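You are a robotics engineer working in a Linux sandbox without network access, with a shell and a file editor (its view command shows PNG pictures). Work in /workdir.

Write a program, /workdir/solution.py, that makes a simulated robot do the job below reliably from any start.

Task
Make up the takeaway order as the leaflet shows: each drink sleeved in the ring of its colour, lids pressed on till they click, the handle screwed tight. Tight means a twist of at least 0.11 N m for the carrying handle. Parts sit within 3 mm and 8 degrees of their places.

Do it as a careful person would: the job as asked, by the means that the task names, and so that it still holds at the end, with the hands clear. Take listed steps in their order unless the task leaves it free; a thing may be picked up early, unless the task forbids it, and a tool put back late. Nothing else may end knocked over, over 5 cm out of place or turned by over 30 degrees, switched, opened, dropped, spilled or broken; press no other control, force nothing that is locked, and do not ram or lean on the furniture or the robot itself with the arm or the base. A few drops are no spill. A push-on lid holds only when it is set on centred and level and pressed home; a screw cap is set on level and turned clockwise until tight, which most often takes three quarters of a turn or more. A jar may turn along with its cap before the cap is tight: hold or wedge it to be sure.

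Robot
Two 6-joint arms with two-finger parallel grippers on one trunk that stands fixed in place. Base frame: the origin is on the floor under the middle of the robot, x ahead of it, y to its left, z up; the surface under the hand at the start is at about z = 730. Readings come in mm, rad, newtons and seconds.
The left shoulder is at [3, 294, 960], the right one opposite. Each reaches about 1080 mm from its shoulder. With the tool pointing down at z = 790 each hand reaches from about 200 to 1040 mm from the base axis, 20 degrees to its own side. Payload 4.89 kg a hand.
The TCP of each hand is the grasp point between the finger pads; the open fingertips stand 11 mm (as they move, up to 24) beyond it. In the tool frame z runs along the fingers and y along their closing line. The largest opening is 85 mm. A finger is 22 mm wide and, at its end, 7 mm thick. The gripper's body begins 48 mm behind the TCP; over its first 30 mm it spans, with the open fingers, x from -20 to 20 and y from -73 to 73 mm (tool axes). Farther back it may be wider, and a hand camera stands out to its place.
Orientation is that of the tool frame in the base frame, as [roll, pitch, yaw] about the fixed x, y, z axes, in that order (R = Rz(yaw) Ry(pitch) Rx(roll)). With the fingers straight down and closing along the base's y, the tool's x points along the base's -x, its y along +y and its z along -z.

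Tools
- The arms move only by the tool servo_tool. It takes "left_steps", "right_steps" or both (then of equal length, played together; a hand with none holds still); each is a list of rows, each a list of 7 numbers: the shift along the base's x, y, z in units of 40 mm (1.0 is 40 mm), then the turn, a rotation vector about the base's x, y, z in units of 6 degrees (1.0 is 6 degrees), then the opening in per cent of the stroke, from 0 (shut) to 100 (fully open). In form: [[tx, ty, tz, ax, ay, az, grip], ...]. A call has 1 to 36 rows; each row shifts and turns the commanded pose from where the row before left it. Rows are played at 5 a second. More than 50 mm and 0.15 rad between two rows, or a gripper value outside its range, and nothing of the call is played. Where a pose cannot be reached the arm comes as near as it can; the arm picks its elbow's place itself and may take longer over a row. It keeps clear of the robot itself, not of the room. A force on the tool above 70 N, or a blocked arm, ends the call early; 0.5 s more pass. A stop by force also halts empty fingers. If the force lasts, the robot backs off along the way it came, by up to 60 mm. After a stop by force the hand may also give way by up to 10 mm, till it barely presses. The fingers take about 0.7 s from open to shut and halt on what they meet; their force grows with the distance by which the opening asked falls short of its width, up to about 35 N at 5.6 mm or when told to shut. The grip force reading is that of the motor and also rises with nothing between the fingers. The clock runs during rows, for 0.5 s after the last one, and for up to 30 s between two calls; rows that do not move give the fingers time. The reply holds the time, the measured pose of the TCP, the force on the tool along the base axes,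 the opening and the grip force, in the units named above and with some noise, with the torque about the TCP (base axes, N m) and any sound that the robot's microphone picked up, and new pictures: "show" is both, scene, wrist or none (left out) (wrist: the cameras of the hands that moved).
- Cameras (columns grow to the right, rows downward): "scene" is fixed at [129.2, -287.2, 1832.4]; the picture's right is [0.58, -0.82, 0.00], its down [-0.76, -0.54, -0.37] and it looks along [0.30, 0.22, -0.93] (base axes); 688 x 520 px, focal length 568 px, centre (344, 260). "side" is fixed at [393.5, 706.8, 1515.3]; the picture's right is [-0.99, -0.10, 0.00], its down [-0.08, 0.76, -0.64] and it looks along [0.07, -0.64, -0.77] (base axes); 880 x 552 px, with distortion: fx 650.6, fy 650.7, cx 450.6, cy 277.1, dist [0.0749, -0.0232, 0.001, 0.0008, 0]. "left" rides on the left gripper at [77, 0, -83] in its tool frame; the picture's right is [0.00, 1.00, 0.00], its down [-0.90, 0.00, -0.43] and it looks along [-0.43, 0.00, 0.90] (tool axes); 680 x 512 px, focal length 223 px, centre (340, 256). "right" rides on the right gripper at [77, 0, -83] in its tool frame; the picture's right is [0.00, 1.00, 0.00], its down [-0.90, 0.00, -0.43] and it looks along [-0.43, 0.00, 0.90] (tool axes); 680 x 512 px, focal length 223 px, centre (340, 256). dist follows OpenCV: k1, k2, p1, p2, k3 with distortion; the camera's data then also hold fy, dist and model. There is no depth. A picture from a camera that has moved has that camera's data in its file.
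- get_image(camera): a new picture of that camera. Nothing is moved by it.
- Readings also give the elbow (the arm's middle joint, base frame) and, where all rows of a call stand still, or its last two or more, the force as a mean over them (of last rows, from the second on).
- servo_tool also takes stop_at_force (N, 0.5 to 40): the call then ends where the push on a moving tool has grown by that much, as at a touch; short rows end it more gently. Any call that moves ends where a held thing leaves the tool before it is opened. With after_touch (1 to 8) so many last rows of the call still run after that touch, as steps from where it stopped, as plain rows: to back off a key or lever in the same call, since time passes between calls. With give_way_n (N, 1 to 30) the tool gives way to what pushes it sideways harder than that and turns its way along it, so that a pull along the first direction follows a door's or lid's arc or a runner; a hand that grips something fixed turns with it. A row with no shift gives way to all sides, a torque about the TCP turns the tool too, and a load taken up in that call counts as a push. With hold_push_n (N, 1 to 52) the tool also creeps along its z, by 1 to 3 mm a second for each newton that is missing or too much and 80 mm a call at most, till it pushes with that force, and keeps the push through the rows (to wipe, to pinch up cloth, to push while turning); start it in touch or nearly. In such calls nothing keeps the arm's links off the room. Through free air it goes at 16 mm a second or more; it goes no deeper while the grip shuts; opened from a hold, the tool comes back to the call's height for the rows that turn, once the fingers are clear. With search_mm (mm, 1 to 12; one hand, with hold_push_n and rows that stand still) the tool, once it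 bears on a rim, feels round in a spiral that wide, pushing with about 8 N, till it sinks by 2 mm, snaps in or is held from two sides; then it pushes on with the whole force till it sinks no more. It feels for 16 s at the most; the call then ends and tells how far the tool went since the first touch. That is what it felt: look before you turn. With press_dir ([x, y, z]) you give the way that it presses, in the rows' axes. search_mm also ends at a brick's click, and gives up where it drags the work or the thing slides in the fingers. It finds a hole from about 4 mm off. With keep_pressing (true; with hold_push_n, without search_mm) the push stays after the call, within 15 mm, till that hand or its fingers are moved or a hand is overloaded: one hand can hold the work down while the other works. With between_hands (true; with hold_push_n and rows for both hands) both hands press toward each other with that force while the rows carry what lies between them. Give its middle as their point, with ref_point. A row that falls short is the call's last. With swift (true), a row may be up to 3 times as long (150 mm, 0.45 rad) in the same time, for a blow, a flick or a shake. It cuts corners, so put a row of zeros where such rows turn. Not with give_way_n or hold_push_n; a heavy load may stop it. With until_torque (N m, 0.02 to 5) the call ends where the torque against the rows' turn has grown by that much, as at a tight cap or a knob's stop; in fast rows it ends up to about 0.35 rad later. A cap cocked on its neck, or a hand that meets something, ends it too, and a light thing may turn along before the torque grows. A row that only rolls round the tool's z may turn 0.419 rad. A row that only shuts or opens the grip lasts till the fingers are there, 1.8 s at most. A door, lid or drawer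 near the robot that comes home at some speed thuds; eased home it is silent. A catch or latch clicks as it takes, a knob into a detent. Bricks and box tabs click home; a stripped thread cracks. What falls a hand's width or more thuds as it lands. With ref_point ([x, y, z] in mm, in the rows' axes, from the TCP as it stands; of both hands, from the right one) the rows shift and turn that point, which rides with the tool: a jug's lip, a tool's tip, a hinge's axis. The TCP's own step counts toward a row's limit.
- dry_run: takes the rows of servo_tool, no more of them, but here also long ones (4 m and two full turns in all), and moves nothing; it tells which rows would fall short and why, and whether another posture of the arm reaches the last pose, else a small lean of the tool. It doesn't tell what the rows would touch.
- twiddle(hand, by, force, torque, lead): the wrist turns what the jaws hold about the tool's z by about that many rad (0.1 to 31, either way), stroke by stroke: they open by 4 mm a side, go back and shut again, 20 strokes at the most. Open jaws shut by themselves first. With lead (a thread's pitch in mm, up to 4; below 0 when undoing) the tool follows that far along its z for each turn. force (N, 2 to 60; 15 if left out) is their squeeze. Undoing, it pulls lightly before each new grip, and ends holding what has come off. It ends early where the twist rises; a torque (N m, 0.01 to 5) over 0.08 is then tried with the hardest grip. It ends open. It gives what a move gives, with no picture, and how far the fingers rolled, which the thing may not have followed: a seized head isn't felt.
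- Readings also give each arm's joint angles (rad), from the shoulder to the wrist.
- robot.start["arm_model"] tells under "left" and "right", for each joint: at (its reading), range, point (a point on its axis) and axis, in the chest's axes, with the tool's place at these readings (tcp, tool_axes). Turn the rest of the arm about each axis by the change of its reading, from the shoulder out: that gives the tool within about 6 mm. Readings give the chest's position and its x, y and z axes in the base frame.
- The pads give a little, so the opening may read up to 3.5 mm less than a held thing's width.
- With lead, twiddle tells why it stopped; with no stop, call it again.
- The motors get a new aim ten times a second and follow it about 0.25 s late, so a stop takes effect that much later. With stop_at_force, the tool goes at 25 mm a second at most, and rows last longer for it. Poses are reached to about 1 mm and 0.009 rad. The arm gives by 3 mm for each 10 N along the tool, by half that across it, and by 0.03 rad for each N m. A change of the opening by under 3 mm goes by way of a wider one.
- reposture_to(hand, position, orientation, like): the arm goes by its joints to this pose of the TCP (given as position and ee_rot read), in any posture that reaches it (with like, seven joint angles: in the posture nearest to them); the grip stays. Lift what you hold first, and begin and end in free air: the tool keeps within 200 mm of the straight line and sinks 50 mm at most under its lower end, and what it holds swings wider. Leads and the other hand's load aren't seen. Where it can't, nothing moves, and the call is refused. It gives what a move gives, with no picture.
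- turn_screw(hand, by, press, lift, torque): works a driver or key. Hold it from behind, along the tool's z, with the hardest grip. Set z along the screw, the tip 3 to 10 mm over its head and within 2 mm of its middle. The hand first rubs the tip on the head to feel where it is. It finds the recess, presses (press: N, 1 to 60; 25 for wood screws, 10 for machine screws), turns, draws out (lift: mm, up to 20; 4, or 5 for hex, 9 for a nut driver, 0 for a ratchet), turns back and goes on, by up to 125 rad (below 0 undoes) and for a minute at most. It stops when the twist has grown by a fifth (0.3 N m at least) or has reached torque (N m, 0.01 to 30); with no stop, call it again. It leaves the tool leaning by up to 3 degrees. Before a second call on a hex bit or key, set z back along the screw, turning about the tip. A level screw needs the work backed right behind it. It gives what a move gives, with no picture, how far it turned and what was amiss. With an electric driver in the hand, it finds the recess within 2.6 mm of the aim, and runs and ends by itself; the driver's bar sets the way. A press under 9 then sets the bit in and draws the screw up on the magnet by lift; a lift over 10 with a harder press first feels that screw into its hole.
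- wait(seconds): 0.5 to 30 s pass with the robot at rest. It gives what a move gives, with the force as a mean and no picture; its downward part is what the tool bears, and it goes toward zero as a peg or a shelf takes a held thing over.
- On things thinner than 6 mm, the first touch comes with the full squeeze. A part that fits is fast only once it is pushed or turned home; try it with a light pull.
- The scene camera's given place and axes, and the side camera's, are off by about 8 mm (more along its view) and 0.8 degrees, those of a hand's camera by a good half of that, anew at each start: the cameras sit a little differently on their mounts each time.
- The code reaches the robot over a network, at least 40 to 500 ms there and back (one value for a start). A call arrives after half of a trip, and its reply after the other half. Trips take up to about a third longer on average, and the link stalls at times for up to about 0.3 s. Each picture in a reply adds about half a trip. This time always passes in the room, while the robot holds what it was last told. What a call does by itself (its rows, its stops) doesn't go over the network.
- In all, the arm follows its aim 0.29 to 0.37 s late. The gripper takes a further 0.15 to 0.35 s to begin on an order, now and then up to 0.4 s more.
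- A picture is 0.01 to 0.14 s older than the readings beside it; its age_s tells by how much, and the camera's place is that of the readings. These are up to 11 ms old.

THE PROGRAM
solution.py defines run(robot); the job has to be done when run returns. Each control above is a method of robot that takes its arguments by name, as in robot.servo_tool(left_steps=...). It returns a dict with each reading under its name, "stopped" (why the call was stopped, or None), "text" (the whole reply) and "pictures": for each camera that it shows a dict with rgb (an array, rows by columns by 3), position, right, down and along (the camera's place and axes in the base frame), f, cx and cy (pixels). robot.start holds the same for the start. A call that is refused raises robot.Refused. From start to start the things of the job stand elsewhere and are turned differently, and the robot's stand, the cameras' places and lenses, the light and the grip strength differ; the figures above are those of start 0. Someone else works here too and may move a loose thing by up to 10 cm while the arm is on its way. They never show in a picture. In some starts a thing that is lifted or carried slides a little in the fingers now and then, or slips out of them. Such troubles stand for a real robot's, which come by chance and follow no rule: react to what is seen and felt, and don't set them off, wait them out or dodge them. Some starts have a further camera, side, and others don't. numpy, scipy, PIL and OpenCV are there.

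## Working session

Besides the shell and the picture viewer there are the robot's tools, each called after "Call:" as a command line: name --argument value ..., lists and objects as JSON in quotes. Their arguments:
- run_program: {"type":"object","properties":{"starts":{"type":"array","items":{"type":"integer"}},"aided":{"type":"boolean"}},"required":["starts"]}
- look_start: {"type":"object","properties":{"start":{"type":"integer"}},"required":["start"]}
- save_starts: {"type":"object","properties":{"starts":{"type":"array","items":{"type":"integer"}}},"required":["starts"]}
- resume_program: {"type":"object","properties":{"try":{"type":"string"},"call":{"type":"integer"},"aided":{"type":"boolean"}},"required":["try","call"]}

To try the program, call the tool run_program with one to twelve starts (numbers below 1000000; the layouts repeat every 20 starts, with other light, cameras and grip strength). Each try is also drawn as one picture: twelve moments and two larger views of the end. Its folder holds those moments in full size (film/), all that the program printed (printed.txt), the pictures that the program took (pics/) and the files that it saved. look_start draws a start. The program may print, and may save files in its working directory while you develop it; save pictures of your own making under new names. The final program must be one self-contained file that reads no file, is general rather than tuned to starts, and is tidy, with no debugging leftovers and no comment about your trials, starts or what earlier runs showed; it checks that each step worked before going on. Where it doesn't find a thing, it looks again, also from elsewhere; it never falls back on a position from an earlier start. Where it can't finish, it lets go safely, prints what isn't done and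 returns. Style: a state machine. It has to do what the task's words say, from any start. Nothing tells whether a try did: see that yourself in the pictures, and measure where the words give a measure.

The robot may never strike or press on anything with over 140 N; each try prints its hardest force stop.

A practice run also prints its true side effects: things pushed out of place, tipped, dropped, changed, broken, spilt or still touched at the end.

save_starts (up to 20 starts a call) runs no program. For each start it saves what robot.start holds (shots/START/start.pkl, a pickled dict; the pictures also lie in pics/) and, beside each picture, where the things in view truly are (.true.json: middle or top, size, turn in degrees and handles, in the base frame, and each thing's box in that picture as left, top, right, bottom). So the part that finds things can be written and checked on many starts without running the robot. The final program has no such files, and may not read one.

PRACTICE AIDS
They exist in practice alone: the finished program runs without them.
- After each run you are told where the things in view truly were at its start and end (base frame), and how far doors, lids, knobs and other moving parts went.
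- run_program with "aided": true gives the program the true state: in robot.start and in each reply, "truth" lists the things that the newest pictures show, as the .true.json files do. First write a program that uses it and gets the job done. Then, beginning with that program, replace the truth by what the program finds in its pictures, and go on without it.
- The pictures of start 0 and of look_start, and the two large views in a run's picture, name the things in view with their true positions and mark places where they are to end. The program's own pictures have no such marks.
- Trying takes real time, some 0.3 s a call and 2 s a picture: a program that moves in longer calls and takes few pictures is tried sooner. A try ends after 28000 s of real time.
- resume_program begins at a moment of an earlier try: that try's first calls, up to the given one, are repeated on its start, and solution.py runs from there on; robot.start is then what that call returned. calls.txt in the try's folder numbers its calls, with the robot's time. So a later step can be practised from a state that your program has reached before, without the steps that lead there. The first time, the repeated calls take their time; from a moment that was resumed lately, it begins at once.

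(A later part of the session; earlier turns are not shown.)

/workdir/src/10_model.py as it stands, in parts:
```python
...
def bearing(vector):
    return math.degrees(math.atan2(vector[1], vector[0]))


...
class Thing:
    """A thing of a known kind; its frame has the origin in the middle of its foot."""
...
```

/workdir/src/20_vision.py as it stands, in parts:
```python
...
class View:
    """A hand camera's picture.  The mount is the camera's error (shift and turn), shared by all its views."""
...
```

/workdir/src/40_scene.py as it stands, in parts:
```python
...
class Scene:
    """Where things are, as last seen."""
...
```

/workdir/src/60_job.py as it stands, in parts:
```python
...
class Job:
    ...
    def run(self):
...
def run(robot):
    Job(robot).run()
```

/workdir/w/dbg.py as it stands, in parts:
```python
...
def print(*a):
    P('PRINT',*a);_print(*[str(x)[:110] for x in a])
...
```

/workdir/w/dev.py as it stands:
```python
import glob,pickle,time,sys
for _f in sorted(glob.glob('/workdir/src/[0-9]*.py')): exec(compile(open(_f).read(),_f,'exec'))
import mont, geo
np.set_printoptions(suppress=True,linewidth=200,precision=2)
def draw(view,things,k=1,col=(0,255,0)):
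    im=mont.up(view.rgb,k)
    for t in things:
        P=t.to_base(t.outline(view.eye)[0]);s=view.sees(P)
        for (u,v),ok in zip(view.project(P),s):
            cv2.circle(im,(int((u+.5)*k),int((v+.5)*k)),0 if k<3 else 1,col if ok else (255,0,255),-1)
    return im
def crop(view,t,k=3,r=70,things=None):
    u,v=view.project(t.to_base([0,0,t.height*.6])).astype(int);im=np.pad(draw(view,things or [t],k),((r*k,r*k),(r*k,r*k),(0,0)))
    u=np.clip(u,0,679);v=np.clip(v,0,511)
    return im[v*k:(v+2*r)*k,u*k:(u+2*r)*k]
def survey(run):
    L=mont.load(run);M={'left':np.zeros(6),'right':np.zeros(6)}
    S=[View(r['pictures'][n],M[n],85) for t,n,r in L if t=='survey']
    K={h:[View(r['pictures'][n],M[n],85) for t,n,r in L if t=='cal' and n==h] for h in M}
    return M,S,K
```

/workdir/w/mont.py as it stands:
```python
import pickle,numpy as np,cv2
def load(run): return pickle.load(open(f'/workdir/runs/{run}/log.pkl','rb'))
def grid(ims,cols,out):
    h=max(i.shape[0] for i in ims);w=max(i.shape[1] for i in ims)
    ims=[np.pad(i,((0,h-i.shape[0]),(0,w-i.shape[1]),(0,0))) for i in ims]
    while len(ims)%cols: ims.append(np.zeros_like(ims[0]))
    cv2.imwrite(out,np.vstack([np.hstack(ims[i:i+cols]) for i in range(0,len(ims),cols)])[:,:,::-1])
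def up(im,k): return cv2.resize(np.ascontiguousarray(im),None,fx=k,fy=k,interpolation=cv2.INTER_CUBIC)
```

Call:
run_program --starts '[40,42,52]'

```text
start 40: the program ran to its end; ended at 867 s after 467 calls; force stops 0; side effects: order handle is still touched; picture: runs/011_start40/film.png
truly, at the start (base frame, mm): cup carrier middle [606.0, -57.0, 742.0], turned -93.0 degrees; cup sleeve middle [764.0, 326.0, 747.0], turned 90.0 degrees; espresso cup middle [598.0, -525.0, 763.0], turned 108.0 degrees; cream pot middle [620.0, 363.0, 742.0], turned 157.0 degrees; cup sleeve middle [388.0, -316.0, 747.0], turned -133.0 degrees; decaf cup middle [686.0, 146.0, 763.0], turned -83.0 degrees; cream pot middle [462.0, -425.0, 742.0], turned -41.0 degrees; cup sleeve middle [486.0, 198.0, 747.0], turned -146.0 degrees; macchiato cup middle [398.0, 267.0, 763.0], turned 96.0 degrees; cream pot middle [402.0, 31.0, 742.0], turned -18.0 degrees; cup sleeve middle [567.0, -381.0, 747.0], turned 162.0 degrees; mocha cup middle [647.0, -270.0, 763.0], turned -147.0 degrees; cream pot middle [421.0, -216.0, 742.0], turned 158.0 degrees; wrapped biscuit middle [425.0, -62.0, 761.0], turned -96.0 degrees; wrapped biscuit middle [417.0, -141.0, 761.0], turned -96.0 degrees; sip lid middle [464.0, 357.0, 738.0], turned -153.0 degrees
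truly, at the end (base frame, mm): cup carrier middle [477.0, -347.0, 777.0], turned 87.0 degrees; cup sleeve middle [764.0, 326.0, 747.0], turned 90.0 degrees; espresso cup middle [598.0, -525.0, 763.0], turned 108.0 degrees; cream pot middle [438.0, -466.0, 783.0], turned -125.0 degrees; cup sleeve middle [387.0, -316.0, 747.0], turned -133.0 degrees; decaf cup middle [686.0, 146.0, 763.0], turned -83.0 degrees; cream pot middle [452.0, -224.0, 783.0], turned -112.0 degrees; cup sleeve middle [486.0, 198.0, 747.0], turned -146.0 degrees; macchiato cup middle [398.0, 267.0, 763.0], turned 96.0 degrees; cream pot middle [501.0, -470.0, 783.0], turned 88.0 degrees; cup sleeve middle [568.0, -381.0, 747.0], turned 162.0 degrees; mocha cup middle [647.0, -270.0, 763.0], turned -147.0 degrees; cream pot middle [517.0, -227.0, 783.0], turned 38.0 degrees; wrapped biscuit middle [547.0, -350.0, 797.0], turned 86.0 degrees; wrapped biscuit middle [406.0, -343.0, 797.0], turned 86.0 degrees; sip lid middle [464.0, 357.0, 738.0], turned -153.0 degrees
In approach: the biscuit is not where it was
In insert: the pot does not go in
In screw: the handle does not get tight
In recover: stopped in row 5 (right hand): the force on the tool changed by as much as was asked; the commande
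In recover: stopped in row 5 (right hand): the force on the tool changed by as much as was asked; the commande
In recover: stopped in row 5 (right hand): the force on the tool changed by as much as was asked; the commande
In recover: stopped in row 5 (right hand): the force on the tool changed by as much as was asked; the commande
In recover: stopped in row 5 (right hand): the force on the tool changed by as much as was asked; the commande
In recover: stopped in row 5 (right hand): the force on the tool changed by as much as was asked; the commande
In recover: stopped in row 5 (right hand): the force on the tool changed by as much as was asked; the commande
In finish: stopped in row 5 (right hand): the force on the tool changed by as much as was asked; the commanded
Not done: handle screwed tight; sleeve at the green ring; sleeve at the blue ring; sleeve at the orange ring;

start 42: the program ran to its end; ended at 982 s after 556 calls; force stops 0; side effects: none; picture: runs/011_start42/film.png
truly, at the start (base frame, mm): cup carrier middle [744.0, 69.0, 742.0], turned -88.0 degrees; cup sleeve middle [614.0, 570.0, 747.0], turned -108.0 degrees; espresso cup middle [836.0, -236.0, 763.0], turned 86.0 degrees; cream pot middle [809.0, 550.0, 742.0], turned 162.0 degrees; cup sleeve middle [631.0, -264.0, 747.0], turned 71.0 degrees; decaf cup middle [734.0, 309.0, 763.0], turned -88.0 degrees; cream pot middle [536.0, -35.0, 742.0], turned -18.0 degrees; cup sleeve middle [557.0, 229.0, 747.0], turned -31.0 degrees; macchiato cup middle [870.0, 380.0, 763.0], turned 60.0 degrees; cream pot middle [1014.0, 460.0, 742.0], turned -118.0 degrees; cup sleeve middle [715.0, -243.0, 747.0], turned -96.0 degrees; mocha cup middle [799.0, -148.0, 763.0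], turned -91.0 degrees; cream pot middle [537.0, -107.0, 742.0], turned 167.0 degrees; wrapped biscuit middle [546.0, 128.0, 761.0], turned -96.0 degrees; wrapped biscuit middle [538.0, 49.0, 761.0], turned -96.0 degrees; sip lid middle [528.0, 355.0, 738.0], turned -58.0 degrees
truly, at the end (base frame, mm): cup carrier middle [745.0, 70.0, 742.0], turned -87.0 degrees; cup sleeve middle [614.0, 570.0, 747.0], turned -108.0 degrees; espresso cup middle [836.0, -236.0, 763.0], turned 86.0 degrees; cream pot middle [707.0, 190.0, 749.0], turned -142.0 degrees; cup sleeve middle [631.0, -264.0, 747.0], turned 71.0 degrees; decaf cup middle [734.0, 309.0, 763.0], turned -88.0 degrees; cream pot middle [718.0, -52.0, 749.0], turned 4.0 degrees; cup sleeve middle [557.0, 229.0, 747.0], turned -31.0 degrees; macchiato cup middle [870.0, 380.0, 763.0], turned 60.0 degrees; cream pot middle [771.0, 194.0, 749.0], turned 94.0 degrees; cup sleeve middle [715.0, -243.0, 747.0], turned -96.0 degrees; mocha cup middle [799.0, -148.0, 763.0], turned -91.0 degrees; cream pot middle [781.0, -50.0, 749.0], turned -165.0 degrees; wrapped biscuit middle [815.0, 73.0, 763.0], turned -87.0 degrees; wrapped biscuit middle [674.0, 67.0, 763.0], turned -88.0 degrees; sip lid middle [528.0, 355.0, 738.0], turned -58.0 degrees
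In insert: the biscuit does not go in
In approach: the biscuit is not where it was
In approach: the biscuit is not where it was
In verify: the handle does not sit in its place
In take_stock: not in sight: handle
In take_stock: not in sight: handle
In take_stock: not in sight: handle
In take_stock: not in sight: handle
In take_stock: not in sight: handle
In take_stock: not in sight: handle
In take_stock: not in sight: handle
Not done: handle screwed tight; sleeve at the green ring; sleeve at the blue ring; sleeve at the orange ring;

start 52: the program ran to its end; ended at 905 s after 475 calls; force stops 0; side effects: order handle is still touched; picture: runs/011_start52/film.png
truly, at the start (base frame, mm): cup carrier middle [746.0, 126.0, 742.0], turned 97.0 degrees; cup sleeve middle [523.0, 158.0, 747.0], turned 121.0 degrees; espresso cup middle [750.0, -441.0, 763.0], turned -155.0 degrees; cream pot middle [581.0, 445.0, 742.0], turned 87.0 degrees; cup sleeve middle [810.0, -87.0, 747.0], turned -83.0 degrees; decaf cup middle [715.0, 382.0, 763.0], turned 76.0 degrees; cream pot middle [511.0, -403.0, 742.0], turned 72.0 degrees; cup sleeve middle [545.0, 553.0, 747.0], turned -73.0 degrees; macchiato cup middle [864.0, 419.0, 763.0], turned 49.0 degrees; cream pot middle [514.0, 400.0, 742.0], turned 0.0 degrees; cup sleeve middle [759.0, -345.0, 747.0], turned -107.0 degrees; mocha cup middle [625.0, -120.0, 763.0], turned -28.0 degrees; cream pot middle [539.0, -295.0, 742.0], turned -83.0 degrees; wrapped biscuit middle [530.0, 70.0, 761.0], turned -90.0 degrees; wrapped biscuit middle [530.0, -10.0, 761.0], turned -90.0 degrees; sip lid middle [603.0, 363.0, 738.0], turned -88.0 degrees
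truly, at the end (base frame, mm): cup carrier middle [639.0, -210.0, 807.0], turned -79.0 degrees; cup sleeve middle [523.0, 158.0, 747.0], turned 121.0 degrees; espresso cup middle [750.0, -441.0, 763.0], turned -155.0 degrees; cream pot middle [631.0, -336.0, 811.0], turned 138.0 degrees; cup sleeve middle [810.0, -87.0, 747.0], turned -83.0 degrees; decaf cup middle [715.0, 382.0, 763.0], turned 76.0 degrees; cream pot middle [584.0, -98.0, 817.0], turned -42.0 degrees; cup sleeve middle [545.0, 553.0, 747.0], turned -73.0 degrees; macchiato cup middle [864.0, 419.0, 763.0], turned 49.0 degrees; cream pot middle [694.0, -323.0, 810.0], turned -104.0 degrees; cup sleeve middle [759.0, -345.0, 747.0], turned -107.0 degrees; mocha cup middle [625.0, -119.0, 763.0], turned -27.0 degrees; cream pot middle [648.0, -85.0, 816.0], turned -105.0 degrees; wrapped biscuit middle [708.0, -197.0, 826.0], turned 102.0 degrees; wrapped biscuit middle [571.0, -225.0, 829.0], turned 101.0 degrees; sip lid middle [603.0, 363.0, 738.0], turned -88.0 degrees
In calibrate: the right camera's pictures of the carrier disagree
In calibrate: the right camera's pictures of the carrier disagree
In calibrate: the right camera's pictures of the carrier disagree
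In insert: the biscuit does not go in
In screw: the handle does not get tight
In recover: stopped in row 2 (left hand): the force on the tool changed by as much as was asked; the commanded
In recover: stopped in row 2 (left hand): the force on the tool changed by as much as was asked; the commanded
In recover: stopped in row 2 (left hand): the force on the tool changed by as much as was asked; the commanded
In recover: stopped in row 2 (left hand): the force on the tool changed by as much as was asked; the commanded
In recover: stopped in row 2 (left hand): the force on the tool changed by as much as was asked; the commanded
In recover: stopped in row 2 (left hand): the force on the tool changed by as much as was asked; the commanded
In recover: stopped in row 2 (left hand): the force on the tool changed by as much as was asked; the commanded
In finish: stopped in row 2 (left hand): the force on the tool changed by as much as was asked; the commanded 
Not done: handle screwed tight; sleeve at the green ring; sleeve at the blue ring; sleeve at the orange ring;
```

```bash
cd /workdir; grep -v "track_carrier\|plan yaw" runs/011_start40/out.txt | sed 's/the force on the tool changed by as much a[a-z ;]*/force/' | cut -c1-170 | head -130
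```

```text
[19 32] survey done [ 459.1  148.8 1028.9] yaw 0 pitch -0 w 85.1 0.0 
[28 51]    calibrate carrier [597.2 -62.6 730. ] yaw -93.1 tilt 0.0 sup 0.26 d [-8.7 -4.6  0. ] w 85.1
[28 51]    calibrate carrier [597.1 -65.9 730.5] yaw -93.2 tilt 0.3 sup 0.25 d [-0.1 -3.3  0.5] w 85.1
[28 51]    calibrate carrier [597.5 -53.7 730. ] yaw -93.0 tilt 0.0 sup 0.23 d [-8.3  4.4  0. ] w 85.1
[28 51]    calibrate carrier [598.6 -54.6 730. ] yaw -93.1 tilt 0.7 sup 0.28 d [ 1.1 -0.9 -0. ] w 85.1
[28 51]    calibrate carrier [604.6 -53.7 730. ] yaw -93.2 tilt 0.0 sup 0.25 d [-1.2  4.4  0. ] w 85.1
[28 51]    calibrate carrier [606.6 -52.3 729.1] yaw -93.2 tilt 1.0 sup 0.34 d [ 2.   1.4 -0.9] w 85.1
[28 51]    calibrate carrier [608.7 -50.  730. ] yaw -93.2 tilt 0.0 sup 0.43 d [2.9 8.  0. ] w 85.1
[28 51]    calibrate carrier [609.8 -56.3 719. ] yaw -93.0 tilt 0.1 sup 0.97 d [  1.1  -6.3 -11. ] w 85.1
[28 51]    calibrate carrier [604.2 -49.2 730. ] yaw -93.0 tilt 0.0 sup 0.52 d [-1.6  8.8  0. ] w 85.1
[28 51]    calibrate carrier [609.8 -56.  719.1] yaw -93.0 tilt 0.0 sup 0.96 d [  5.6  -6.8 -10.9] w 85.1
[28 51]    calibrate carrier [605.6 -57.3 730. ] yaw -93.1 tilt 0.0 sup 0.97 d [0. 0. 0.] w 85.1
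[38 73]    calibrate carrier [606.7 -59.6 730. ] yaw -93.1 tilt 0.0 sup 0.31 d [ 1.1 -2.3  0. ] w 85.0
[38 73]    calibrate carrier [606.6 -59.7 729.9] yaw -93.0 tilt 0.3 sup 0.30 d [-0.2 -0.  -0.1] w 85.0
[38 73]    calibrate carrier [603.3 -53.8 730. ] yaw -93.3 tilt 0.0 sup 0.26 d [-2.3  3.5  0. ] w 85.0
[38 73]    calibrate carrier [602.9 -54.2 729.9] yaw -93.6 tilt 0.2 sup 0.29 d [-0.4 -0.5 -0.1] w 85.0
[38 73]    calibrate carrier [604.2 -55.1 730. ] yaw -93.1 tilt 0.0 sup 0.29 d [-1.4  2.2  0. ] w 85.0
[38 73]    calibrate carrier [604.3 -55.4 729.8] yaw -92.9 tilt 0.4 sup 0.31 d [ 0.1 -0.3 -0.2] w 85.0
[38 73]    calibrate carrier [604.3 -60.1 730. ] yaw -93.4 tilt 0.0 sup 0.69 d [-1.3 -2.8  0. ] w 85.0
[38 73]    calibrate carrier [604.4 -61.9 736. ] yaw -93.5 tilt 0.6 sup 0.99 d [ 0.1 -1.8  6. ] w 85.0
[38 73]    calibrate carrier [608. -62. 730.] yaw -93.3 tilt 0.0 sup 0.77 d [ 2.4 -4.7  0. ] w 85.0
[38 73]    calibrate carrier [604.5 -63.6 736.5] yaw -93.5 tilt 0.5 sup 0.99 d [-3.5 -1.6  6.5] w 85.0
[38 73]    calibrate carrier [605.5 -57.2 730. ] yaw -93.0 tilt 0.0 sup 0.97 d [-0. -0.  0.] w 85.0
[38 73] mounts [-0.44, 1.66, -11.45, 0.1, -0.08, 0.01] [1.72, 0.27, 7.72, 0.25, 0.61, -0.25]
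[38 73]     leaflet [812.9  -9.1 730. ] yaw -1.3 tilt 0.0 sup 0.72
[38 73]     cup[684 146]0.93 pot[401  30]0.98 pot[ 420 -216]0.97 pot[619 363]0.96 cup[396 266]0.86 cup[ 597 -525]0.82 han[ 476 -347]0.98 cup[ 646 -270]0.79 pot[ 461 -425]
[38 73] take_stock done [604.4 -54.3 980.9] yaw 110 pitch 0 w 85.0 0.0 
[38 73] ===== right biscuit [423.4 -62.1 735. ] yaw 91.9 tilt 0.0 sup 0.74 -> biscuit in slot 2 None
[40 90]    approach biscuit [422.6 -61.9 735. ] yaw 89.5 tilt 0.0 sup 0.77 d [-0.8  0.2  0. ] w 28.2
[40 90] approach done [426.1 -65.5 832.7] yaw 2 pitch -0 w 28.2 0.0 
[44 97] take done [422.2 -61.2 819.2] yaw -0 pitch -0 w 9.9 17.5 foot 34.9
[46 101] carry done [536.  -53.4 931.3] yaw -3 pitch 0 w 9.9 18.1 foot 147.0
[53 110]    stop row 7 (right hand): force[536.1 -53.5 805.3] [0.2, 0.2, 0.9] [0.01, -0.03, 0.01] 9.9
[58 116]    stop row 7 (right hand): force[535.9 -54.  805.3] [0.6, -0.3, 1.0] [0.03, -0.01, 0.01] 9.9
[66 126]    stop row 8 (right hand): force[538.2 -54.3 805.4] [0.0, 0.8, 0.6] [-0.01, 0.04, 0.0] 9.9
[70 134]    stop row 22 (right hand): force[533.  -53.5 791.4] [0.2, 1.0, -0.1] [-0.01, -0.01, 0.05] 9.9
[70 134] insert done [533.  -53.5 791.4] yaw -3 pitch 0 w 9.9 17.0 foot 7.1
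[72 137] release done [532.8 -52.4 836.7] yaw -3 pitch 0 w 18.4 0.0 
[73 138]    sight biscuit [535.  -54.2 737. ] yaw -94.3 tilt 0.0 sup 0.99 d [ 0.7 -0.7  7. ] w 18.4
[73 138] verify done [532.7 -52.4 836.6] yaw -3 pitch 0 w 18.4 0.1 
[73 138] ===== right biscuit [ 415.6 -140.9  735. ] yaw 88.3 tilt 0.0 sup 0.76 -> biscuit in slot 1 None
[75 142]    approach biscuit [ 405.6 -141.4  735. ] yaw 87.6 tilt 0.0 sup 0.60 d [-9.9 -0.5  0. ] w 28.0
[75 142] PRINT In approach: the biscuit is not where it was
[79 150] recover done [ 380.  -499.5 1032. ] yaw -0 pitch 0 w 36.1 0.1 
[97 176] survey done [ 396.8 -450.  1030.3] yaw 25 pitch -0 w 85.1 0.0 
[97 176]     leaflet [813.3  -9.6 730. ] yaw -1.2 tilt 0.0 sup 0.72
[97 176]     cup[685 146]0.89 cup[396 266]0.89 pot[401  30]0.97 pot[ 420 -216]0.96 pot[619 363]0.94 pot[ 461 -425]0.94 cup[ 597 -524]0.81 han[ 476 -346]0.98 sle[484 197]0
[97 176] take_stock done [ 396.8 -450.  1030.3] yaw 25 pitch -0 w 85.1 0.0 
[98 189] ===== right biscuit [ 416.4 -142.2  735. ] yaw 79.0 tilt 0.0 sup 0.72 -> biscuit in slot 1 None
[100 193]    approach biscuit [ 414.9 -140.9  735. ] yaw 80.2 tilt 0.0 sup 0.67 d [-1.6  1.2  0. ] w 28.3
[100 193] approach done [ 416.4 -142.8  835.4] yaw -11 pitch 0 w 28.3 0.1 
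[104 200] take done [ 415.  -141.5  818.7] yaw -10 pitch 0 w 10.1 17.5 foot 35.5
[106 206] carry done [675.4 -62.2 930.7] yaw -3 pitch -0 w 10.1 17.3 foot 147.5
[111 216]    stop row 22 (right hand): force[674.5 -61.2 790.1] [-0.3, 0.3, -0.7] [0.03, 0.04, 0.0] 10.1
[111 216] insert done [674.5 -61.2 790.1] yaw -3 pitch 0 w 10.1 17.4 foot 6.9
[113 219] release done [674.4 -61.  835.6] yaw -3 pitch 0 w 18.1 0.1 
[114 220]    sight biscuit [674.9 -61.4 737. ] yaw -92.5 tilt 0.0 sup 0.75 d [ 0.1 -0.3  7. ] w 18.1
[114 220] verify done [674.6 -61.  835.6] yaw -3 pitch 0 w 18.1 0.1 
[114 220] ===== right pot [ 420.3 -216.6  730. ] yaw 0.0 tilt 0.0 sup 0.96 -> cream pot in well 1 None
[116 224]    approach pot [ 420.6 -216.5  730. ] yaw 0.0 tilt 0.0 sup 0.97 d [0.2 0.1 0. ] w 54.0
[116 224] approach done [ 418.8 -215.3  829.6] yaw 36 pitch 0 w 54.0 0.0 
[121 234] take done [ 420.3 -216.8  797. ] yaw 36 pitch 0 w 35.4 21.9 foot 30.4
[123 238]    check_hold pot [ 567.5 -176.   879.1] yaw -173.2 tilt 0.5 sup 0.88 d [ 0.7  0.6 -1.2] w 35.4
[123 238] carry done [ 568.1 -175.7  914.5] yaw 97 pitch -0 w 35.4 21.8 foot 147.9
[125 241]    check_hold pot [ 566.6 -176.1  759.4] yaw -173.2 tilt 0.1 sup 0.96 d [ 0.4  0.4 -0.9] w 35.4
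[134 251]    stop row 5 (right hand): force[ 567.3 -175.6  781.5] [0.2, -0.3, 0.6] [0.02, 0.04, 0.03] 35.4
[136 253]    check_hold pot [ 567.3 -175.3  759.9] yaw -173.2 tilt 0.2 sup 0.95 d [ 0.2  0.7 -1.2] w 35.4
[138 256]    stop row 8 (right hand): force[ 567.1 -176.4  780.4] [-0.2, -1.3, 0.0] [-0.02, 0.03, -0.01] 35.4
[140 258]    check_hold pot [ 566.5 -174.7  759.4] yaw -173.2 tilt 0.3 sup 0.95 d [ 0.4  0.6 -1.1] w 35.4
[142 261]    stop row 6 (right hand): force[ 566.3 -172.4  781.4] [0.9, -0.4, -0.4] [-0.03, -0.03, 0.0] 35.4
[144 263]    check_hold pot [ 567.6 -177.5  760.9] yaw -173.2 tilt 0.2 sup 0.97 d [ 0.3  0.4 -1.2] w 35.4
[150 272]    stop row 13 (right hand): force[ 567.  -178.5  773.5] [-0.3, 0.9, 0.1] [-0.04, 0.01, 0.0] 35.4
[150 272] insert done [ 567.  -178.5  773.5] yaw 97 pitch 0 w 35.4 21.8 foot 6.9
[152 275] release done [ 566.7 -178.2  818.7] yaw 97 pitch 0 w 43.1 0.0 
[153 276]    sight pot [ 566.7 -177.7  737.8] yaw -93.1 tilt 0.6 sup 0.96 d [ 2.7 -0.7  7.8] w 43.1
[153 276] verify done [ 566.7 -178.   818.8] yaw 97 pitch 0 w 43.1 0.0 
[153 276] ===== right pot [ 461.2 -425.6  730. ] yaw 0.0 tilt 0.0 sup 0.94 -> cream pot in well 2 None
[155 283]    approach pot [ 461.1 -425.2  730. ] yaw 0.0 tilt 0.0 sup 0.95 d [-0.1  0.4  0. ] w 54.3
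[155 283] approach done [ 459.9 -426.8  829.6] yaw -55 pitch -0 w 54.3 0.1 
[159 291] take done [ 461.5 -425.1  797.2] yaw -55 pitch -0 w 35.7 21.9 foot 30.5
[161 297]    check_hold pot [ 631.8 -178.9  878.1] yaw 145.6 tilt 0.2 sup 0.90 d [ 0.3  0.6 -0.5] w 35.7
[161 297] carry done [ 632.5 -178.7  914.3] yaw 56 pitch 0 w 35.7 21.8 foot 147.6
[163 300]    check_hold pot [ 630.5 -178.9  760.3] yaw 145.6 tilt 0.5 sup 0.97 d [ 0.4  0.7 -0.5] w 35.7
[173 310]    stop row 5 (right hand): force[ 630.8 -177.2  781.5] [0.7, -0.2, 0.7] [0.02, -0.05, 0.0] 35.7
[175 312]    check_hold pot [ 631.1 -179.7  759.6] yaw 145.6 tilt 0.5 sup 0.97 d [ 0.5  0.4 -0.8] w 35.7
[178 316]    stop row 6 (right hand): force[ 631.1 -178.8  781.5] [0.8, -0.1, 1.0] [0.0, 0.03, -0.02] 35.7
[180 318]    check_hold pot [ 630.5 -178.8  759.9] yaw 145.6 tilt 0.6 sup 0.96 d [ 0.6  0.4 -0.8] w 35.7
[185 324]    stop row 5 (right hand): force[ 632.4 -176.2  781.8] [0.0, -0.8, 0.1] [-0.02, 0.02, 0.0] 35.7
[187 326]    check_hold pot [ 630.2 -179.1  759.2] yaw 145.6 tilt 0.5 sup 0.98 d [ 0.4  0.6 -0.7] w 35.7
[190 331]    stop row 9 (right hand): force[ 629.8 -180.5  778.4] [0.8, -0.4, -0.7] [-0.03, 0.0, -0.01] 35.7
[192 333]    check_hold pot [ 629.6 -178.3  760.4] yaw 145.6 tilt 0.6 sup 0.98 d [ 0.4  0.3 -0.8] w 35.7
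[196 338]    stop row 9 (right hand): force[ 631.1 -179.   779.6] [-0.2, -0.5, -0.2] [0.0, -0.02, -0.01] 35.7
[198 340]    check_hold pot [ 629.5 -177.5  760.8] yaw 145.6 tilt 0.6 sup 0.97 d [ 0.6  0.3 -0.8] w 35.7
[200 344]    stop row 9 (right hand): force[ 632.9 -179.9  777.9] [-0.6, -1.2, 0.3] [-0.01, 0.03, 0.02] 35.7
[202 346]    check_hold pot [ 630.5 -178.5  759.9] yaw 145.6 tilt 0.8 sup 0.96 d [ 0.6  0.2 -0.5] w 35.7
[212 357]    stop row 5 (right hand): force[ 633.3 -173.6  781.9] [0.1, 0.1, 0.2] [-0.01, 0.05, 0.03] 35.7
[214 359]    check_hold pot [ 631.5 -179.7  759.2] yaw 145.6 tilt 0.6 sup 0.97 d [ 0.9  0.  -0.8] w 35.7
[217 363]    stop row 6 (right hand): force[ 629.3 -181.6  781.4] [0.5, 0.5, 0.1] [0.03, 0.0, -0.01] 35.7
[217 363] PRINT In insert: the pot does not go in
[220 372]    check_hold pot [ 460.9 -427.2  879. ] yaw 34.7 tilt 0.9 sup 0.88 d [ 0.1 -0.5 -0.3] w 35.7
[230 392]    stop row 28 (right hand): force[ 461.2 -426.2  766.8] [0.3, 0.5, 0.0] [0.01, 0.0, 0.0] 35.7
[232 395] set_down done [ 460.8 -426.   811.6] yaw -55 pitch -0 w 43.3 0.0 
[234 400] recover done [ 381.7 -499.8 1029.2] yaw -0 pitch 0 w 43.3 0.1 
[252 427] survey done [ 432.9 -452.8 1032.7] yaw -25 pitch -0 w 85.0 0.1 
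[252 427]     leaflet [814.9  -8.2 730. ] yaw -2.3 tilt 0.0 sup 0.72
[252 427]     cup[685 146]0.91 cup[396 266]0.90 pot[401  30]0.95 pot[619 362]0.94 cup[ 597 -525]0.83 han[ 476 -347]0.98 cup[ 646 -269]0.80 sle[484 197]0.80 lid[463 356]0.
[252 427] take_stock done [ 432.9 -452.8 1032.7] yaw -25 pitch -0 w 85.0 0.1 
[253 437] ===== right pot [ 460.4 -426.7  730. ] yaw 0.0 tilt 0.0 sup 0.80 -> cream pot in well 2 None
[255 440]    approach pot [ 460.8 -426.4  730. ] yaw 0.0 tilt 0.0 sup 0.96 d [0.4 0.3 0. ] w 54.3
[255 440] approach done [ 460.8 -427.1  829.2] yaw -55 pitch 0 w 54.3 0.1 
[259 449] take done [ 460.5 -426.2  796.3] yaw -55 pitch -0 w 35.7 22.0 foot 29.3
[261 455]    check_hold pot [ 631.  -178.7  878.9] yaw 145.4 tilt 0.4 sup 0.92 d [ 0.6  0.4 -0.7] w 35.7
[261 455] carry done [ 631.6 -178.7  915.2] yaw 55 pitch 0 w 35.7 21.5 foot 148.2
[263 457]    check_hold pot [ 629.9 -178.6  759.7] yaw 145.4 tilt 0.6 sup 0.96 d [ 0.8  0.6 -0.9] w 35.7
[266 461]    stop row 6 (right hand): force[ 630.9 -178.4  781.8] [0.9, -0.5, -0.6] [0.01, 0.03, 0.01] 35.7
[268 463]    check_hold pot [ 630.9 -179.   759.5] yaw 145.4 tilt 0.2 sup 0.92 d [ 0.6  0.4 -1.2] w 35.7
[276 473]    stop row 12 (right hand): force[ 630.6 -180.4  775.3] [-0.4, -0.5, 0.6] [-0.01, -0.01, 0.04] 35.7
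[276 473] insert done [ 630.6 -180.4  775.3] yaw 55 pitch 0 w 35.7 21.7 foot 8.3
[278 476] release done [ 630.6 -180.2  819.9] yaw 55 pitch -0 w 43.1 0.1 
[279 478]    sight pot [ 630.7 -180.3  738. ] yaw -93.0 tilt 1.1 sup 0.99 d [ 1.8 -0.1  8. ] w 43.1
[279 478] verify done [ 630.7 -180.2  820.4] yaw 55 pitch -0 w 43.1 0.2 
[281 482] ===== left pot [401.3  30.8 730. ] yaw 0.0 tilt 0.0 sup 0.95 -> cream pot in well 3 None
[283 487]    approach pot [401.5  31.1 730. ] yaw 0.0 tilt 0.0 sup 0.96 d [0.2 0.3 0. ] w 54.7
[283 487] approach done [401.6  32.8 831. ] yaw -34 pitch -0 w 54.7 0.1 
[287 496] take done [399.8  30.9 796.3] yaw -34 pitch -0 w 35.8 21.4 foot 29.5
[289 501]    check_hold pot [580.1  63.  878. ] yaw -17.0 tilt 0.3 sup 0.97 d [-0.8 -0.8 -0.3] w 35.8
[289 501] carry done [580.9  63.6 914.5] yaw -107 pitch 1 w 35.8 21.8 foot 147.7
[291 504]    check_hold pot [577.8  64.  759.2] yaw -17.0 tilt 0.5 sup 0.97 d [-0.5 -0.8 -0.1] w 35.8
[293 507]    stop row 6 (left hand): force[581.3  64.8 781.4] [0.0, -0.1, 0.3] [0.05, 0.0, 0.01] 35.8
[295 509]    check_hold pot [577.8  63.5 759. ] yaw -17.0 tilt 0.5 sup 0.96 d [-1.1 -0.8 -0.1] w 35.8
```

```bash
cd /workdir/w && cat >> dev.py <<'E'
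import json,os
def TH(t):
    if t is None: return None
    x=Thing(*t[:3]);x.colour,x.support=t[3:5];return x
class Run:
    def __init__(s,name):
        s.dir=glob.glob(f'/workdir/runs/{name}')[-1];s.log=pickle.load(open(s.dir+'/log.pkl','rb'))
        s.states=[e for e in s.log if e[0]=='state'];s.mounts=s.states[-1][3]['mounts'];s.fits=[e for e in s.log if e[0]=='fit'];s.calls={e[1]:e for e in s.log if e[0]=='call'}
    def view(s,id):
        if isinstance(id,int):
            h='left' if os.path.exists(f'{s.dir}/pics/{id:03d}_left.png') else 'right';id=(id,h,s.calls[id][3][h+'_grip_width'])
        n,h,o=id;f=f'{s.dir}/pics/{n:03d}_{h}';p=json.load(open(f+'.json'));p['rgb']=cv2.imread(f+'.png')[:,:,::-1];v=View(p,s.mounts[h],o);v.id=id;return v
    def scene(s,n):
        d=[e for e in s.states if e[1]<=n][-1][3];sc=Scene();sc.carrier=TH(d['carrier']);sc.leaflet=TH(d['leaflet']);sc.loose=[TH(t) for t in d['loose']];sc.seen=[TH(t) for t in d['seen']]
        for b,t in zip(sc.berths,d['berths']): b.part=TH(t)
        return sc,d
def label(im,t):
    im=im.copy();cv2.putText(im,t,(3,14),0,.45,(0,255,255),1);return im
E
cat > v1.py <<'E'
from dev import *
# usage: v1.py who kind run...
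who,kind=sys.argv[1:3];ims=[]
for r in sys.argv[3:]:
    R=Run(r)
    for _,n,w,ids,a,b,o in R.fits:
        if w in who and a[0] in kind:
            t=TH(b);ims.append(label(crop(R.view(ids[-1]),t,3,55),f'{r[-3:]} {n} {t.support:.2f}'))
mont.grid(ims[:16],4,'a.png')
E
python3 v1.py approach biscuit 011_start40 011_start42 011_start52; for s in 40 42 52; do echo $s; grep -A40 "=====.*handle" ../runs/011_start$s/out.txt | grep -v "plan yaw" | sed 's/the force on the tool changed by as much a[a-z ;]*/force/' | cut -c1-150 | sed -n '10,/PRINT/p'; done; grep "calibrate" ../runs/011_start52/out.txt | grep -B11 PRINT | cut -c1-110 | head -12; grep mounts ../runs/011_start*/out.txt
```

```text
40
[361 612]    stop row 13 (right hand): force[605.6 -56.5 878.4] [0.6, 0.3, -3.0] [0.06, -0.03, -0.02] 33.6
[361 612] insert done [605.6 -56.5 878.4] yaw 22 pitch -0 w 33.6 27.5 foot 15.8
[364 621]    track_carrier carrier [606.  -56.3 730. ] yaw -92.9 tilt 0.0 sup 0.95 d [0.6 1.  0. ] w 41.5
[369 634]    stop row 4 (right hand): the torque grew by the amount asked; the com [606.  -56.2 878.8] [0.1, 0.0, 0.0] [-0.01, -0.04, -0.05] 33.7
[371 637]    track_carrier carrier [606.  -56.1 730. ] yaw -92.9 tilt 0.0 sup 0.98 d [-0.   0.2  0. ] w 41.7
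[376 652]    track_carrier carrier [606.1 -56.3 730. ] yaw -92.9 tilt 0.0 sup 0.97 d [ 0.2 -0.2  0. ] w 41.4
[383 672]    track_carrier carrier [605.9 -56.1 730. ] yaw -92.9 tilt 0.0 sup 0.96 d [-0.3  0.1  0. ] w 41.4
[390 699]    track_carrier carrier [605.9 -56.  730. ] yaw -92.9 tilt 0.0 sup 0.96 d [0.  0.2 0. ] w 42.6
[399 726]    stop row 14 (right hand): the torque grew by the amount asked; the co [606.5 -56.2 876.1] [0.4, -0.2, 1.6] [0.02, 0.0, -0.18] 33.4
[401 729]    track_carrier carrier [605.8 -56.  730. ] yaw -92.9 tilt 0.0 sup 0.96 d [-0.  0.  0.] w 41.2
[413 757]    track_carrier carrier [606.1 -56.4 730. ] yaw -92.9 tilt 0.0 sup 0.96 d [ 0.3 -0.4  0. ] w 41.3
[418 771]    stop row 4 (right hand): the torque grew by the amount asked; the com [606.9 -56.8 870.5] [1.0, 0.2, 0.2] [-0.04, 0.02, -0.22] 33.9
[420 774]    track_carrier carrier [605.8 -56.5 730. ] yaw -93.1 tilt 0.0 sup 0.96 d [-0.3 -0.1  0. ] w 42.4
[427 794]    track_carrier carrier [606.2 -56.7 730. ] yaw -93.1 tilt 0.0 sup 0.97 d [ 0.3 -0.2  0. ] w 41.3
[435 804] PRINT In screw: the handle does not get tight
42
[389 671]    stop row 12 (right hand): force[743.7  69.7 878.6] [0.4, 0.2, -0.7] [0.05, 0.04, -0.01] 33.6
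[389 671] insert done [743.7  69.7 878.6] yaw 27 pitch -0 w 33.6 26.6 foot 15.7
[390 672]    stop row 3 (right hand): the torque grew by the amount asked; the com [743.7  69.8 878.6] [0.7, -1.2, 0.2] [0.02, -0.01, -0.01] 33.6
[392 674]    track_carrier carrier [744.2  70.4 730. ] yaw -87.5 tilt 0.0 sup 0.99 d [0.8 1.4 0. ] w 41.3
[397 691]    track_carrier carrier [744.1  70.6 730. ] yaw -87.4 tilt 0.0 sup 0.95 d [-0.1  0.2  0. ] w 41.2
[401 697]    stop row 2 (right hand): the torque grew by the amount asked; the com [744.4  70.4 880.3] [0.4, 0.3, 0.3] [-0.02, -0.01, -0.01] 33.3
[403 699]    track_carrier carrier [744.   70.5 730. ] yaw -87.4 tilt 0.0 sup 0.96 d [-0.1 -0.   0. ] w 41.1
[406 703]    stop row 3 (right hand): the torque grew by the amount asked; the com [744.5  70.4 880.4] [0.6, 1.5, 0.2] [-0.06, -0.02, -0.02] 33.8
[406 703] screw done [744.5  70.4 880.4] yaw 176 pitch 0 w 33.8 45.0 foot 17.3
[408 706] release done [744.   70.2 925. ] yaw 176 pitch 0 w 41.9 0.0 
[409 707]    sight handle [743.6  72.3 747.7] yaw -87.4 tilt 1.4 sup 0.78 d [-1.8 -0.3 17.7] w 41.9
[411 709]    sight handle [743.1  72.3 746.1] yaw -87.4 tilt 1.2 sup 0.78 d [-1.8 -0.8 16.1] w 41.9
[412 710] PRINT In verify: the handle does not sit in its place
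52
[373 674]    stop row 13 (left hand): force[746.4 125.7 879.3] [-0.4, -0.1, -0.2] [0.08, 0.01, 0.03] 33.8
[373 674] insert done [746.4 125.7 879.3] yaw -13 pitch 0 w 33.8 16.3 foot 15.9
[376 683]    track_carrier carrier [746.5 125.3 730. ] yaw 96.9 tilt 0.0 sup 0.98 d [ 0.4 -0.   0. ] w 41.7
[384 710]    track_carrier carrier [746.5 125.1 730. ] yaw 96.9 tilt 0.0 sup 0.98 d [-0.  -0.2  0. ] w 42.5
[392 737]    track_carrier carrier [746.5 125.  730. ] yaw 96.9 tilt 0.0 sup 0.98 d [-0.  -0.2  0. ] w 41.4
[403 770]    track_carrier carrier [746.4 125.2 730. ] yaw 96.9 tilt 0.0 sup 0.98 d [-0.1  0.2  0. ] w 41.1
[408 783]    stop row 4 (left hand): the torque grew by the amount asked; the comm [746.8 125.3 877.6] [-0.9, 0.4, 0.6] [0.06, -0.02, -0.12] 33.4
[410 786]    track_carrier carrier [746.2 125.  730. ] yaw 96.9 tilt 0.0 sup 0.98 d [-0.1 -0.2  0. ] w 41.3
[416 802]    track_carrier carrier [746.1 124.8 730. ] yaw 96.8 tilt 0.0 sup 0.96 d [-0.2 -0.2  0. ] w 41.1
[424 822]    track_carrier carrier [746.1 124.9 730. ] yaw 96.8 tilt 0.0 sup 0.99 d [0.1 0.1 0. ] w 42.6
[431 836]    stop row 3 (left hand): the torque grew by the amount asked; the comm [746.7 124.7 874.4] [1.1, -1.4, 0.0] [-0.15, 0.01, -0.2] 34.2
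[433 839]    track_carrier carrier [746.2 124.7 730. ] yaw 96.8 tilt 0.0 sup 0.97 d [ 0.1 -0.1  0. ] w 42.4
[440 854]    track_carrier carrier [746.1 124.7 730. ] yaw 96.7 tilt 0.0 sup 0.97 d [-0.2  0.   0. ] w 41.7
[443 859] PRINT In screw: the handle does not get tight
[37 66]    calibrate carrier [736.9 125.5 730. ] yaw 96.7 tilt 0.0 sup 0.29 d [-9.3  0.1  0. ] w 85.1
[37 66]    calibrate carrier [736.9 125.5 729.8] yaw 96.6 tilt 0.2 sup 0.30 d [-0.   0.  -0.2] w 85.1
[37 66]    calibrate carrier [741.8 112.3 730. ] yaw 96.7 tilt 0.0 sup 0.28 d [ -4.4 -13.1   0. ] w 85.1
[37 66]    calibrate carrier [741.9 112.8 730.2] yaw 96.7 tilt 0.3 sup 0.31 d [0.  0.5 0.2] w 85.1
[37 66]    calibrate carrier [755.5 124.5 730. ] yaw 96.7 tilt 0.0 sup 0.29 d [ 9.3 -0.9  0. ] w 85.1
[37 66]    calibrate carrier [755.4 125.2 729.7] yaw 96.6 tilt 0.4 sup 0.29 d [-0.1  0.8 -0.3] w 85.1
[37 66]    calibrate carrier [745.9 131.5 730. ] yaw 96.5 tilt 0.0 sup 0.52 d [-0.3  6.1  0. ] w 85.1
[37 66]    calibrate carrier [742.3 124.2 739.3] yaw 96.6 tilt 0.4 sup 0.98 d [-3.7 -7.2  9.3] w 85.1
[37 66]    calibrate carrier [741.9 133.1 730. ] yaw 96.6 tilt 0.0 sup 0.43 d [-4.3  7.7  0. ] w 85.1
[37 66]    calibrate carrier [741.7 124.9 740.2] yaw 96.6 tilt 0.4 sup 0.99 d [-0.2 -8.2 10.2] w 85.1
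[37 66]    calibrate carrier [745.8 127.5 730. ] yaw 97.0 tilt 0.0 sup 0.53 d [0.  0.1 0. ] w 85.1
[37 66] PRINT In calibrate: the right camera's pictures of the carrier disagree
../runs/011_start40/out.txt:[38 73] mounts [-0.44, 1.66, -11.45, 0.1, -0.08, 0.01] [1.72, 0.27, 7.72, 0.25, 0.61, -0.25]
../runs/011_start42/out.txt:[38 72] mounts [-2.2, -5.17, 2.0, 0.35, 0.16, 0.3] [-1.92, -1.02, -0.34, -0.26, -0.21, -0.17]
../runs/011_start52/out.txt:[154 282] mounts [-0.83, 1.07, 0.58, 0.16, -0.21, -0.24] [2.72, -0.76, 10.67, -0.24, -0.09, -0.3]Traceback (most recent call last):
  File "/workdir/w/v1.py", line 8, in <module>
    t=TH(b);ims.append(label(crop(R.view(ids[-1]),t,3,55),f'{r[-3:]} {n} {t.support:.2f}'))
                                  ~~~~~~^^^^^^^^^
  File "/workdir/w/dev.py", line 32, in view
    n,h,o=id;f=f'{s.dir}/pics/{n:03d}_{h}';p=json.load(open(f+'.json'));p['rgb']=cv2.imread(f+'.png')[:,:,::-1];v=View(p,s.mounts[h],o);v.id=id;return v
                                                       ~~~~^^^^^^^^^^^
FileNotFoundError: [Errno 2] No such file or directory: '/workdir/runs/011_start40/pics/040_right.json'
```

View /workdir/w/a.png

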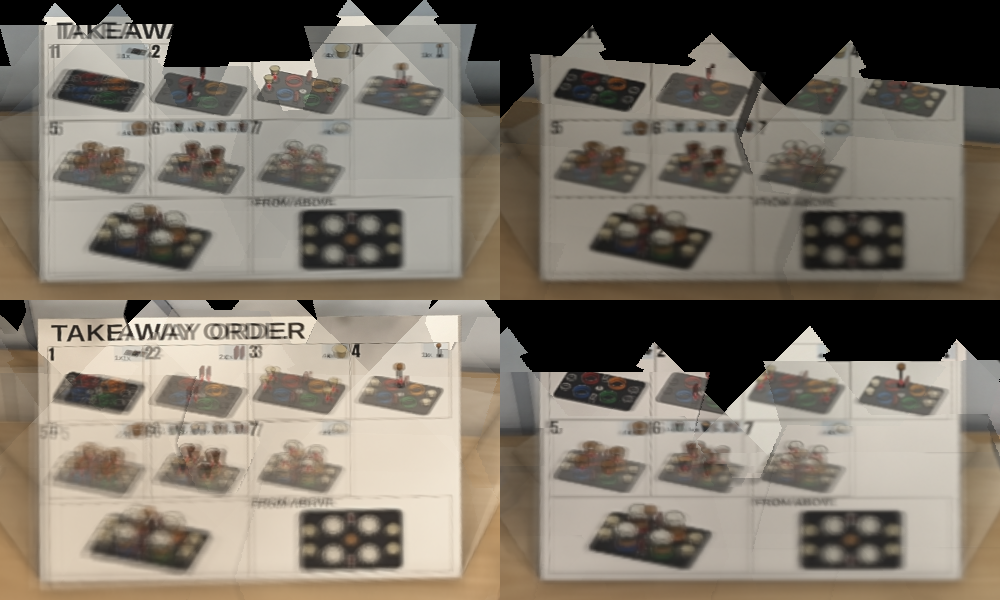

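```bash
cd /workdir/w && ls ../runs/011_start40/pics | grep png | tr '\n' ' '; cat > c1.py <<'E'
from dev import *
R=Run(sys.argv[1]);h=sys.argv[2]
for n in range(int(sys.argv[3]),int(sys.argv[4])+1):
    _,_,k,r=R.calls[n]
    A=Rotation.from_euler('xyz',r[h+'_ee_rot']).as_matrix()
    print(n,r['clock'],*[f'{a[:7]}={b}' for a,b in k.items()],r[h+'_position'],'%.1f'%bearing(-A[:,0]),'w',r[h+'_grip_width'],r[h+'_grasp_force'],*([r[h+'_contact_force'],r[h+'_moment']] if k and 'show' not in k else []),(r['stopped'] or '')[11:18],r.get('heard',''))
E
python3 c1.py 011_start40 right 361 435 | grep -v show | grep "hold\|w 33"; python3 c1.py 011_start42 right 389 406 | grep "hold\|w 33"
```

```text
000_left.png 000_right.png 000_scene.png 000_side.png 003_left.png 005_right.png 007_left.png 009_right.png 011_left.png 012_right.png 015_left.png 016_right.png 019_left.png 020_right.png 023_left.png 024_right.png 029_left.png 032_left.png 034_left.png 043_right.png 045_right.png 048_right.png 053_right.png 060_right.png 063_right.png 071_right.png 077_right.png 087_right.png 093_right.png 096_right.png 103_left.png 104_right.png 106_left.png 107_right.png 110_left.png 111_right.png 113_left.png 115_right.png 117_left.png 118_right.png 120_left.png 122_right.png 126_right.png 133_right.png 135_right.png 142_right.png 145_right.png 153_right.png 155_right.png 167_right.png 171_right.png 175_right.png 185_right.png 188_right.png 194_right.png 197_right.png 209_right.png 215_right.png 222_right.png 228_right.png 234_right.png 238_right.png 251_right.png 258_right.png 275_left.png 276_right.png 278_left.png 279_right.png 281_left.png 282_right.png 285_left.png 286_right.png 288_left.png 289_right.png 291_left.png 292_right.png 296_right.png 302_right.png 304_right.png 310_right.png 321_right.png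 326_left.png 332_left.png 334_left.png 338_left.png 351_left.png 363_left.png 369_left.png 371_left.png 379_left.png 381_left.png 389_left.png 393_right.png 400_right.png 402_right.png 411_right.png 419_right.png 424_right.png 432_right.png 439_right.png 451_right.png 464_right.png 471_right.png 479_right.png 490_right.png 494_right.png 498_right.png 503_right.png 507_right.png 511_right.png 515_right.png 519_right.png 361 611.7 stop_at=3.0 [605.6, -56.5, 878.4] 21.6 w 33.6 27.5 [0.6, 0.3, -3.0] [0.06, -0.03, -0.02] row 13  
362 617.7 hold_pu=4.0 until_t=0.15 [606.7, -55.7, 877.9] -128.3 w 33.6 26.9 [1.5, 2.5, 4.2] [0.09, -0.11, 0.02]  
368 633.1 [606.0, -56.1, 878.8] 171.9 w 33.7 27.7  
369 634.4 hold_pu=4.0 until_t=0.15 [606.0, -56.2, 878.8] 169.3 w 33.7 27.6 [0.1, 0.0, 0.0] [-0.01, -0.04, -0.05] row 4 ( 
373 639.9 [606.2, -56.0, 877.9] 172.1 w 33.6 27.5  
374 649.1 hold_pu=4.0 until_t=0.25 [606.3, -55.7, 877.8] 137.2 w 33.6 27.9 [-0.2, -0.6, 4.4] [-0.01, 0.02, 0.02]  
379 657.6 [605.8, -56.1, 878.2] 171.8 w 33.6 27.7  
380 665.6 hold_pu=4.0 until_t=0.15 [606.9, -56.4, 877.3] -38.2 w 33.6 28.0 [1.1, -2.6, 3.1] [-0.02, 0.03, 0.05]  
381 669.4 hold_pu=4.0 until_t=0.15 [606.0, -56.4, 877.3] -128.1 w 33.6 27.5 [-0.4, -0.6, 2.5] [0.01, 0.0, 0.0]  
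387 692.1 hold_pu=4.0 until_t=0.15 [607.0, -56.7, 877.1] -38.2 w 34.0 27.7 [0.6, -3.8, 4.1] [0.0, 0.05, 0.05]  
388 695.9 hold_pu=4.0 until_t=0.15 [606.2, -56.7, 876.6] -128.4 w 34.0 27.9 [-3.1, -2.7, 4.7] [-0.07, 0.17, 0.02]  
397 714.0 [606.0, -56.2, 876.8] 171.9 w 33.4 28.1  
398 722.4 hold_pu=4.0 until_t=0.15 [606.8, -56.1, 876.3] -37.9 w 33.4 28.1 [-0.1, 0.0, 3.4] [0.04, 0.02, 0.03]  
399 725.9 hold_pu=4.0 until_t=0.15 [606.5, -56.2, 876.1] -114.7 w 33.4 27.8 [0.4, -0.2, 1.6] [0.02, 0.0, -0.18] row 14  
410 745.4 [605.5, -55.8, 876.1] 172.2 w 33.7 27.9  
411 753.8 hold_pu=4.0 until_t=0.25 [605.3, -55.1, 875.3] 137.9 w 33.7 27.9 [1.7, 4.9, 4.5] [0.09, -0.09, 0.3]  
416 761.5 [606.1, -56.3, 875.3] 172.0 w 33.2 27.8  
417 769.5 hold_pu=4.0 until_t=0.15 [606.7, -56.6, 870.8] -37.8 w 33.9 27.4 [2.3, 3.0, 2.0] [0.01, -0.01, 0.33]  
418 770.9 hold_pu=4.0 until_t=0.15 [606.9, -56.8, 870.5] -49.7 w 33.9 28.5 [1.0, 0.2, 0.2] [-0.04, 0.02, -0.22] row 4 ( 
424 783.8 [605.3, -56.4, 871.6] 171.8 w 33.2 27.6  
425 791.8 hold_pu=4.0 until_t=0.25 [606.6, -56.1, 870.6] 137.5 w 33.2 27.8 [0.1, 0.3, 3.2] [0.03, 0.01, 0.38]  
435 804.0 [606.5, -56.6, 871.6] 171.8 w 33.4 27.6  
389 670.9 stop_at=3.0 [743.7, 69.7, 878.6] 26.5 w 33.6 26.6 [0.4, 0.2, -0.7] [0.05, 0.04, -0.01] row 12  
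390 672.0 hold_pu=4.0 until_t=0.15 [743.7, 69.8, 878.6] 25.5 w 33.6 26.7 [0.7, -1.2, 0.2] [0.02, -0.01, -0.01] row 3 ( 
394 680.7 [744.3, 70.3, 879.2] 176.5 w 33.4 45.3  
395 688.6 hold_pu=4.0 until_t=0.25 [744.4, 70.5, 879.1] 141.7 w 33.4 45.0 [-1.7, -0.5, 2.7] [-0.05, 0.04, 0.0]  
400 695.6 [744.4, 70.6, 880.3] 176.6 w 33.3 44.7  
401 696.6 hold_pu=4.0 until_t=0.15 [744.4, 70.4, 880.3] 176.5 w 33.3 45.0 [0.4, 0.3, 0.3] [-0.02, -0.01, -0.01] row 2 ( 
405 701.9 [744.4, 70.5, 880.4] 176.5 w 33.8 45.0  
406 703.0 hold_pu=4.0 until_t=0.25 [744.5, 70.4, 880.4] 176.4 w 33.8 45.0 [0.6, 1.5, 0.2] [-0.06, -0.02, -0.02] row 3 ( 
```

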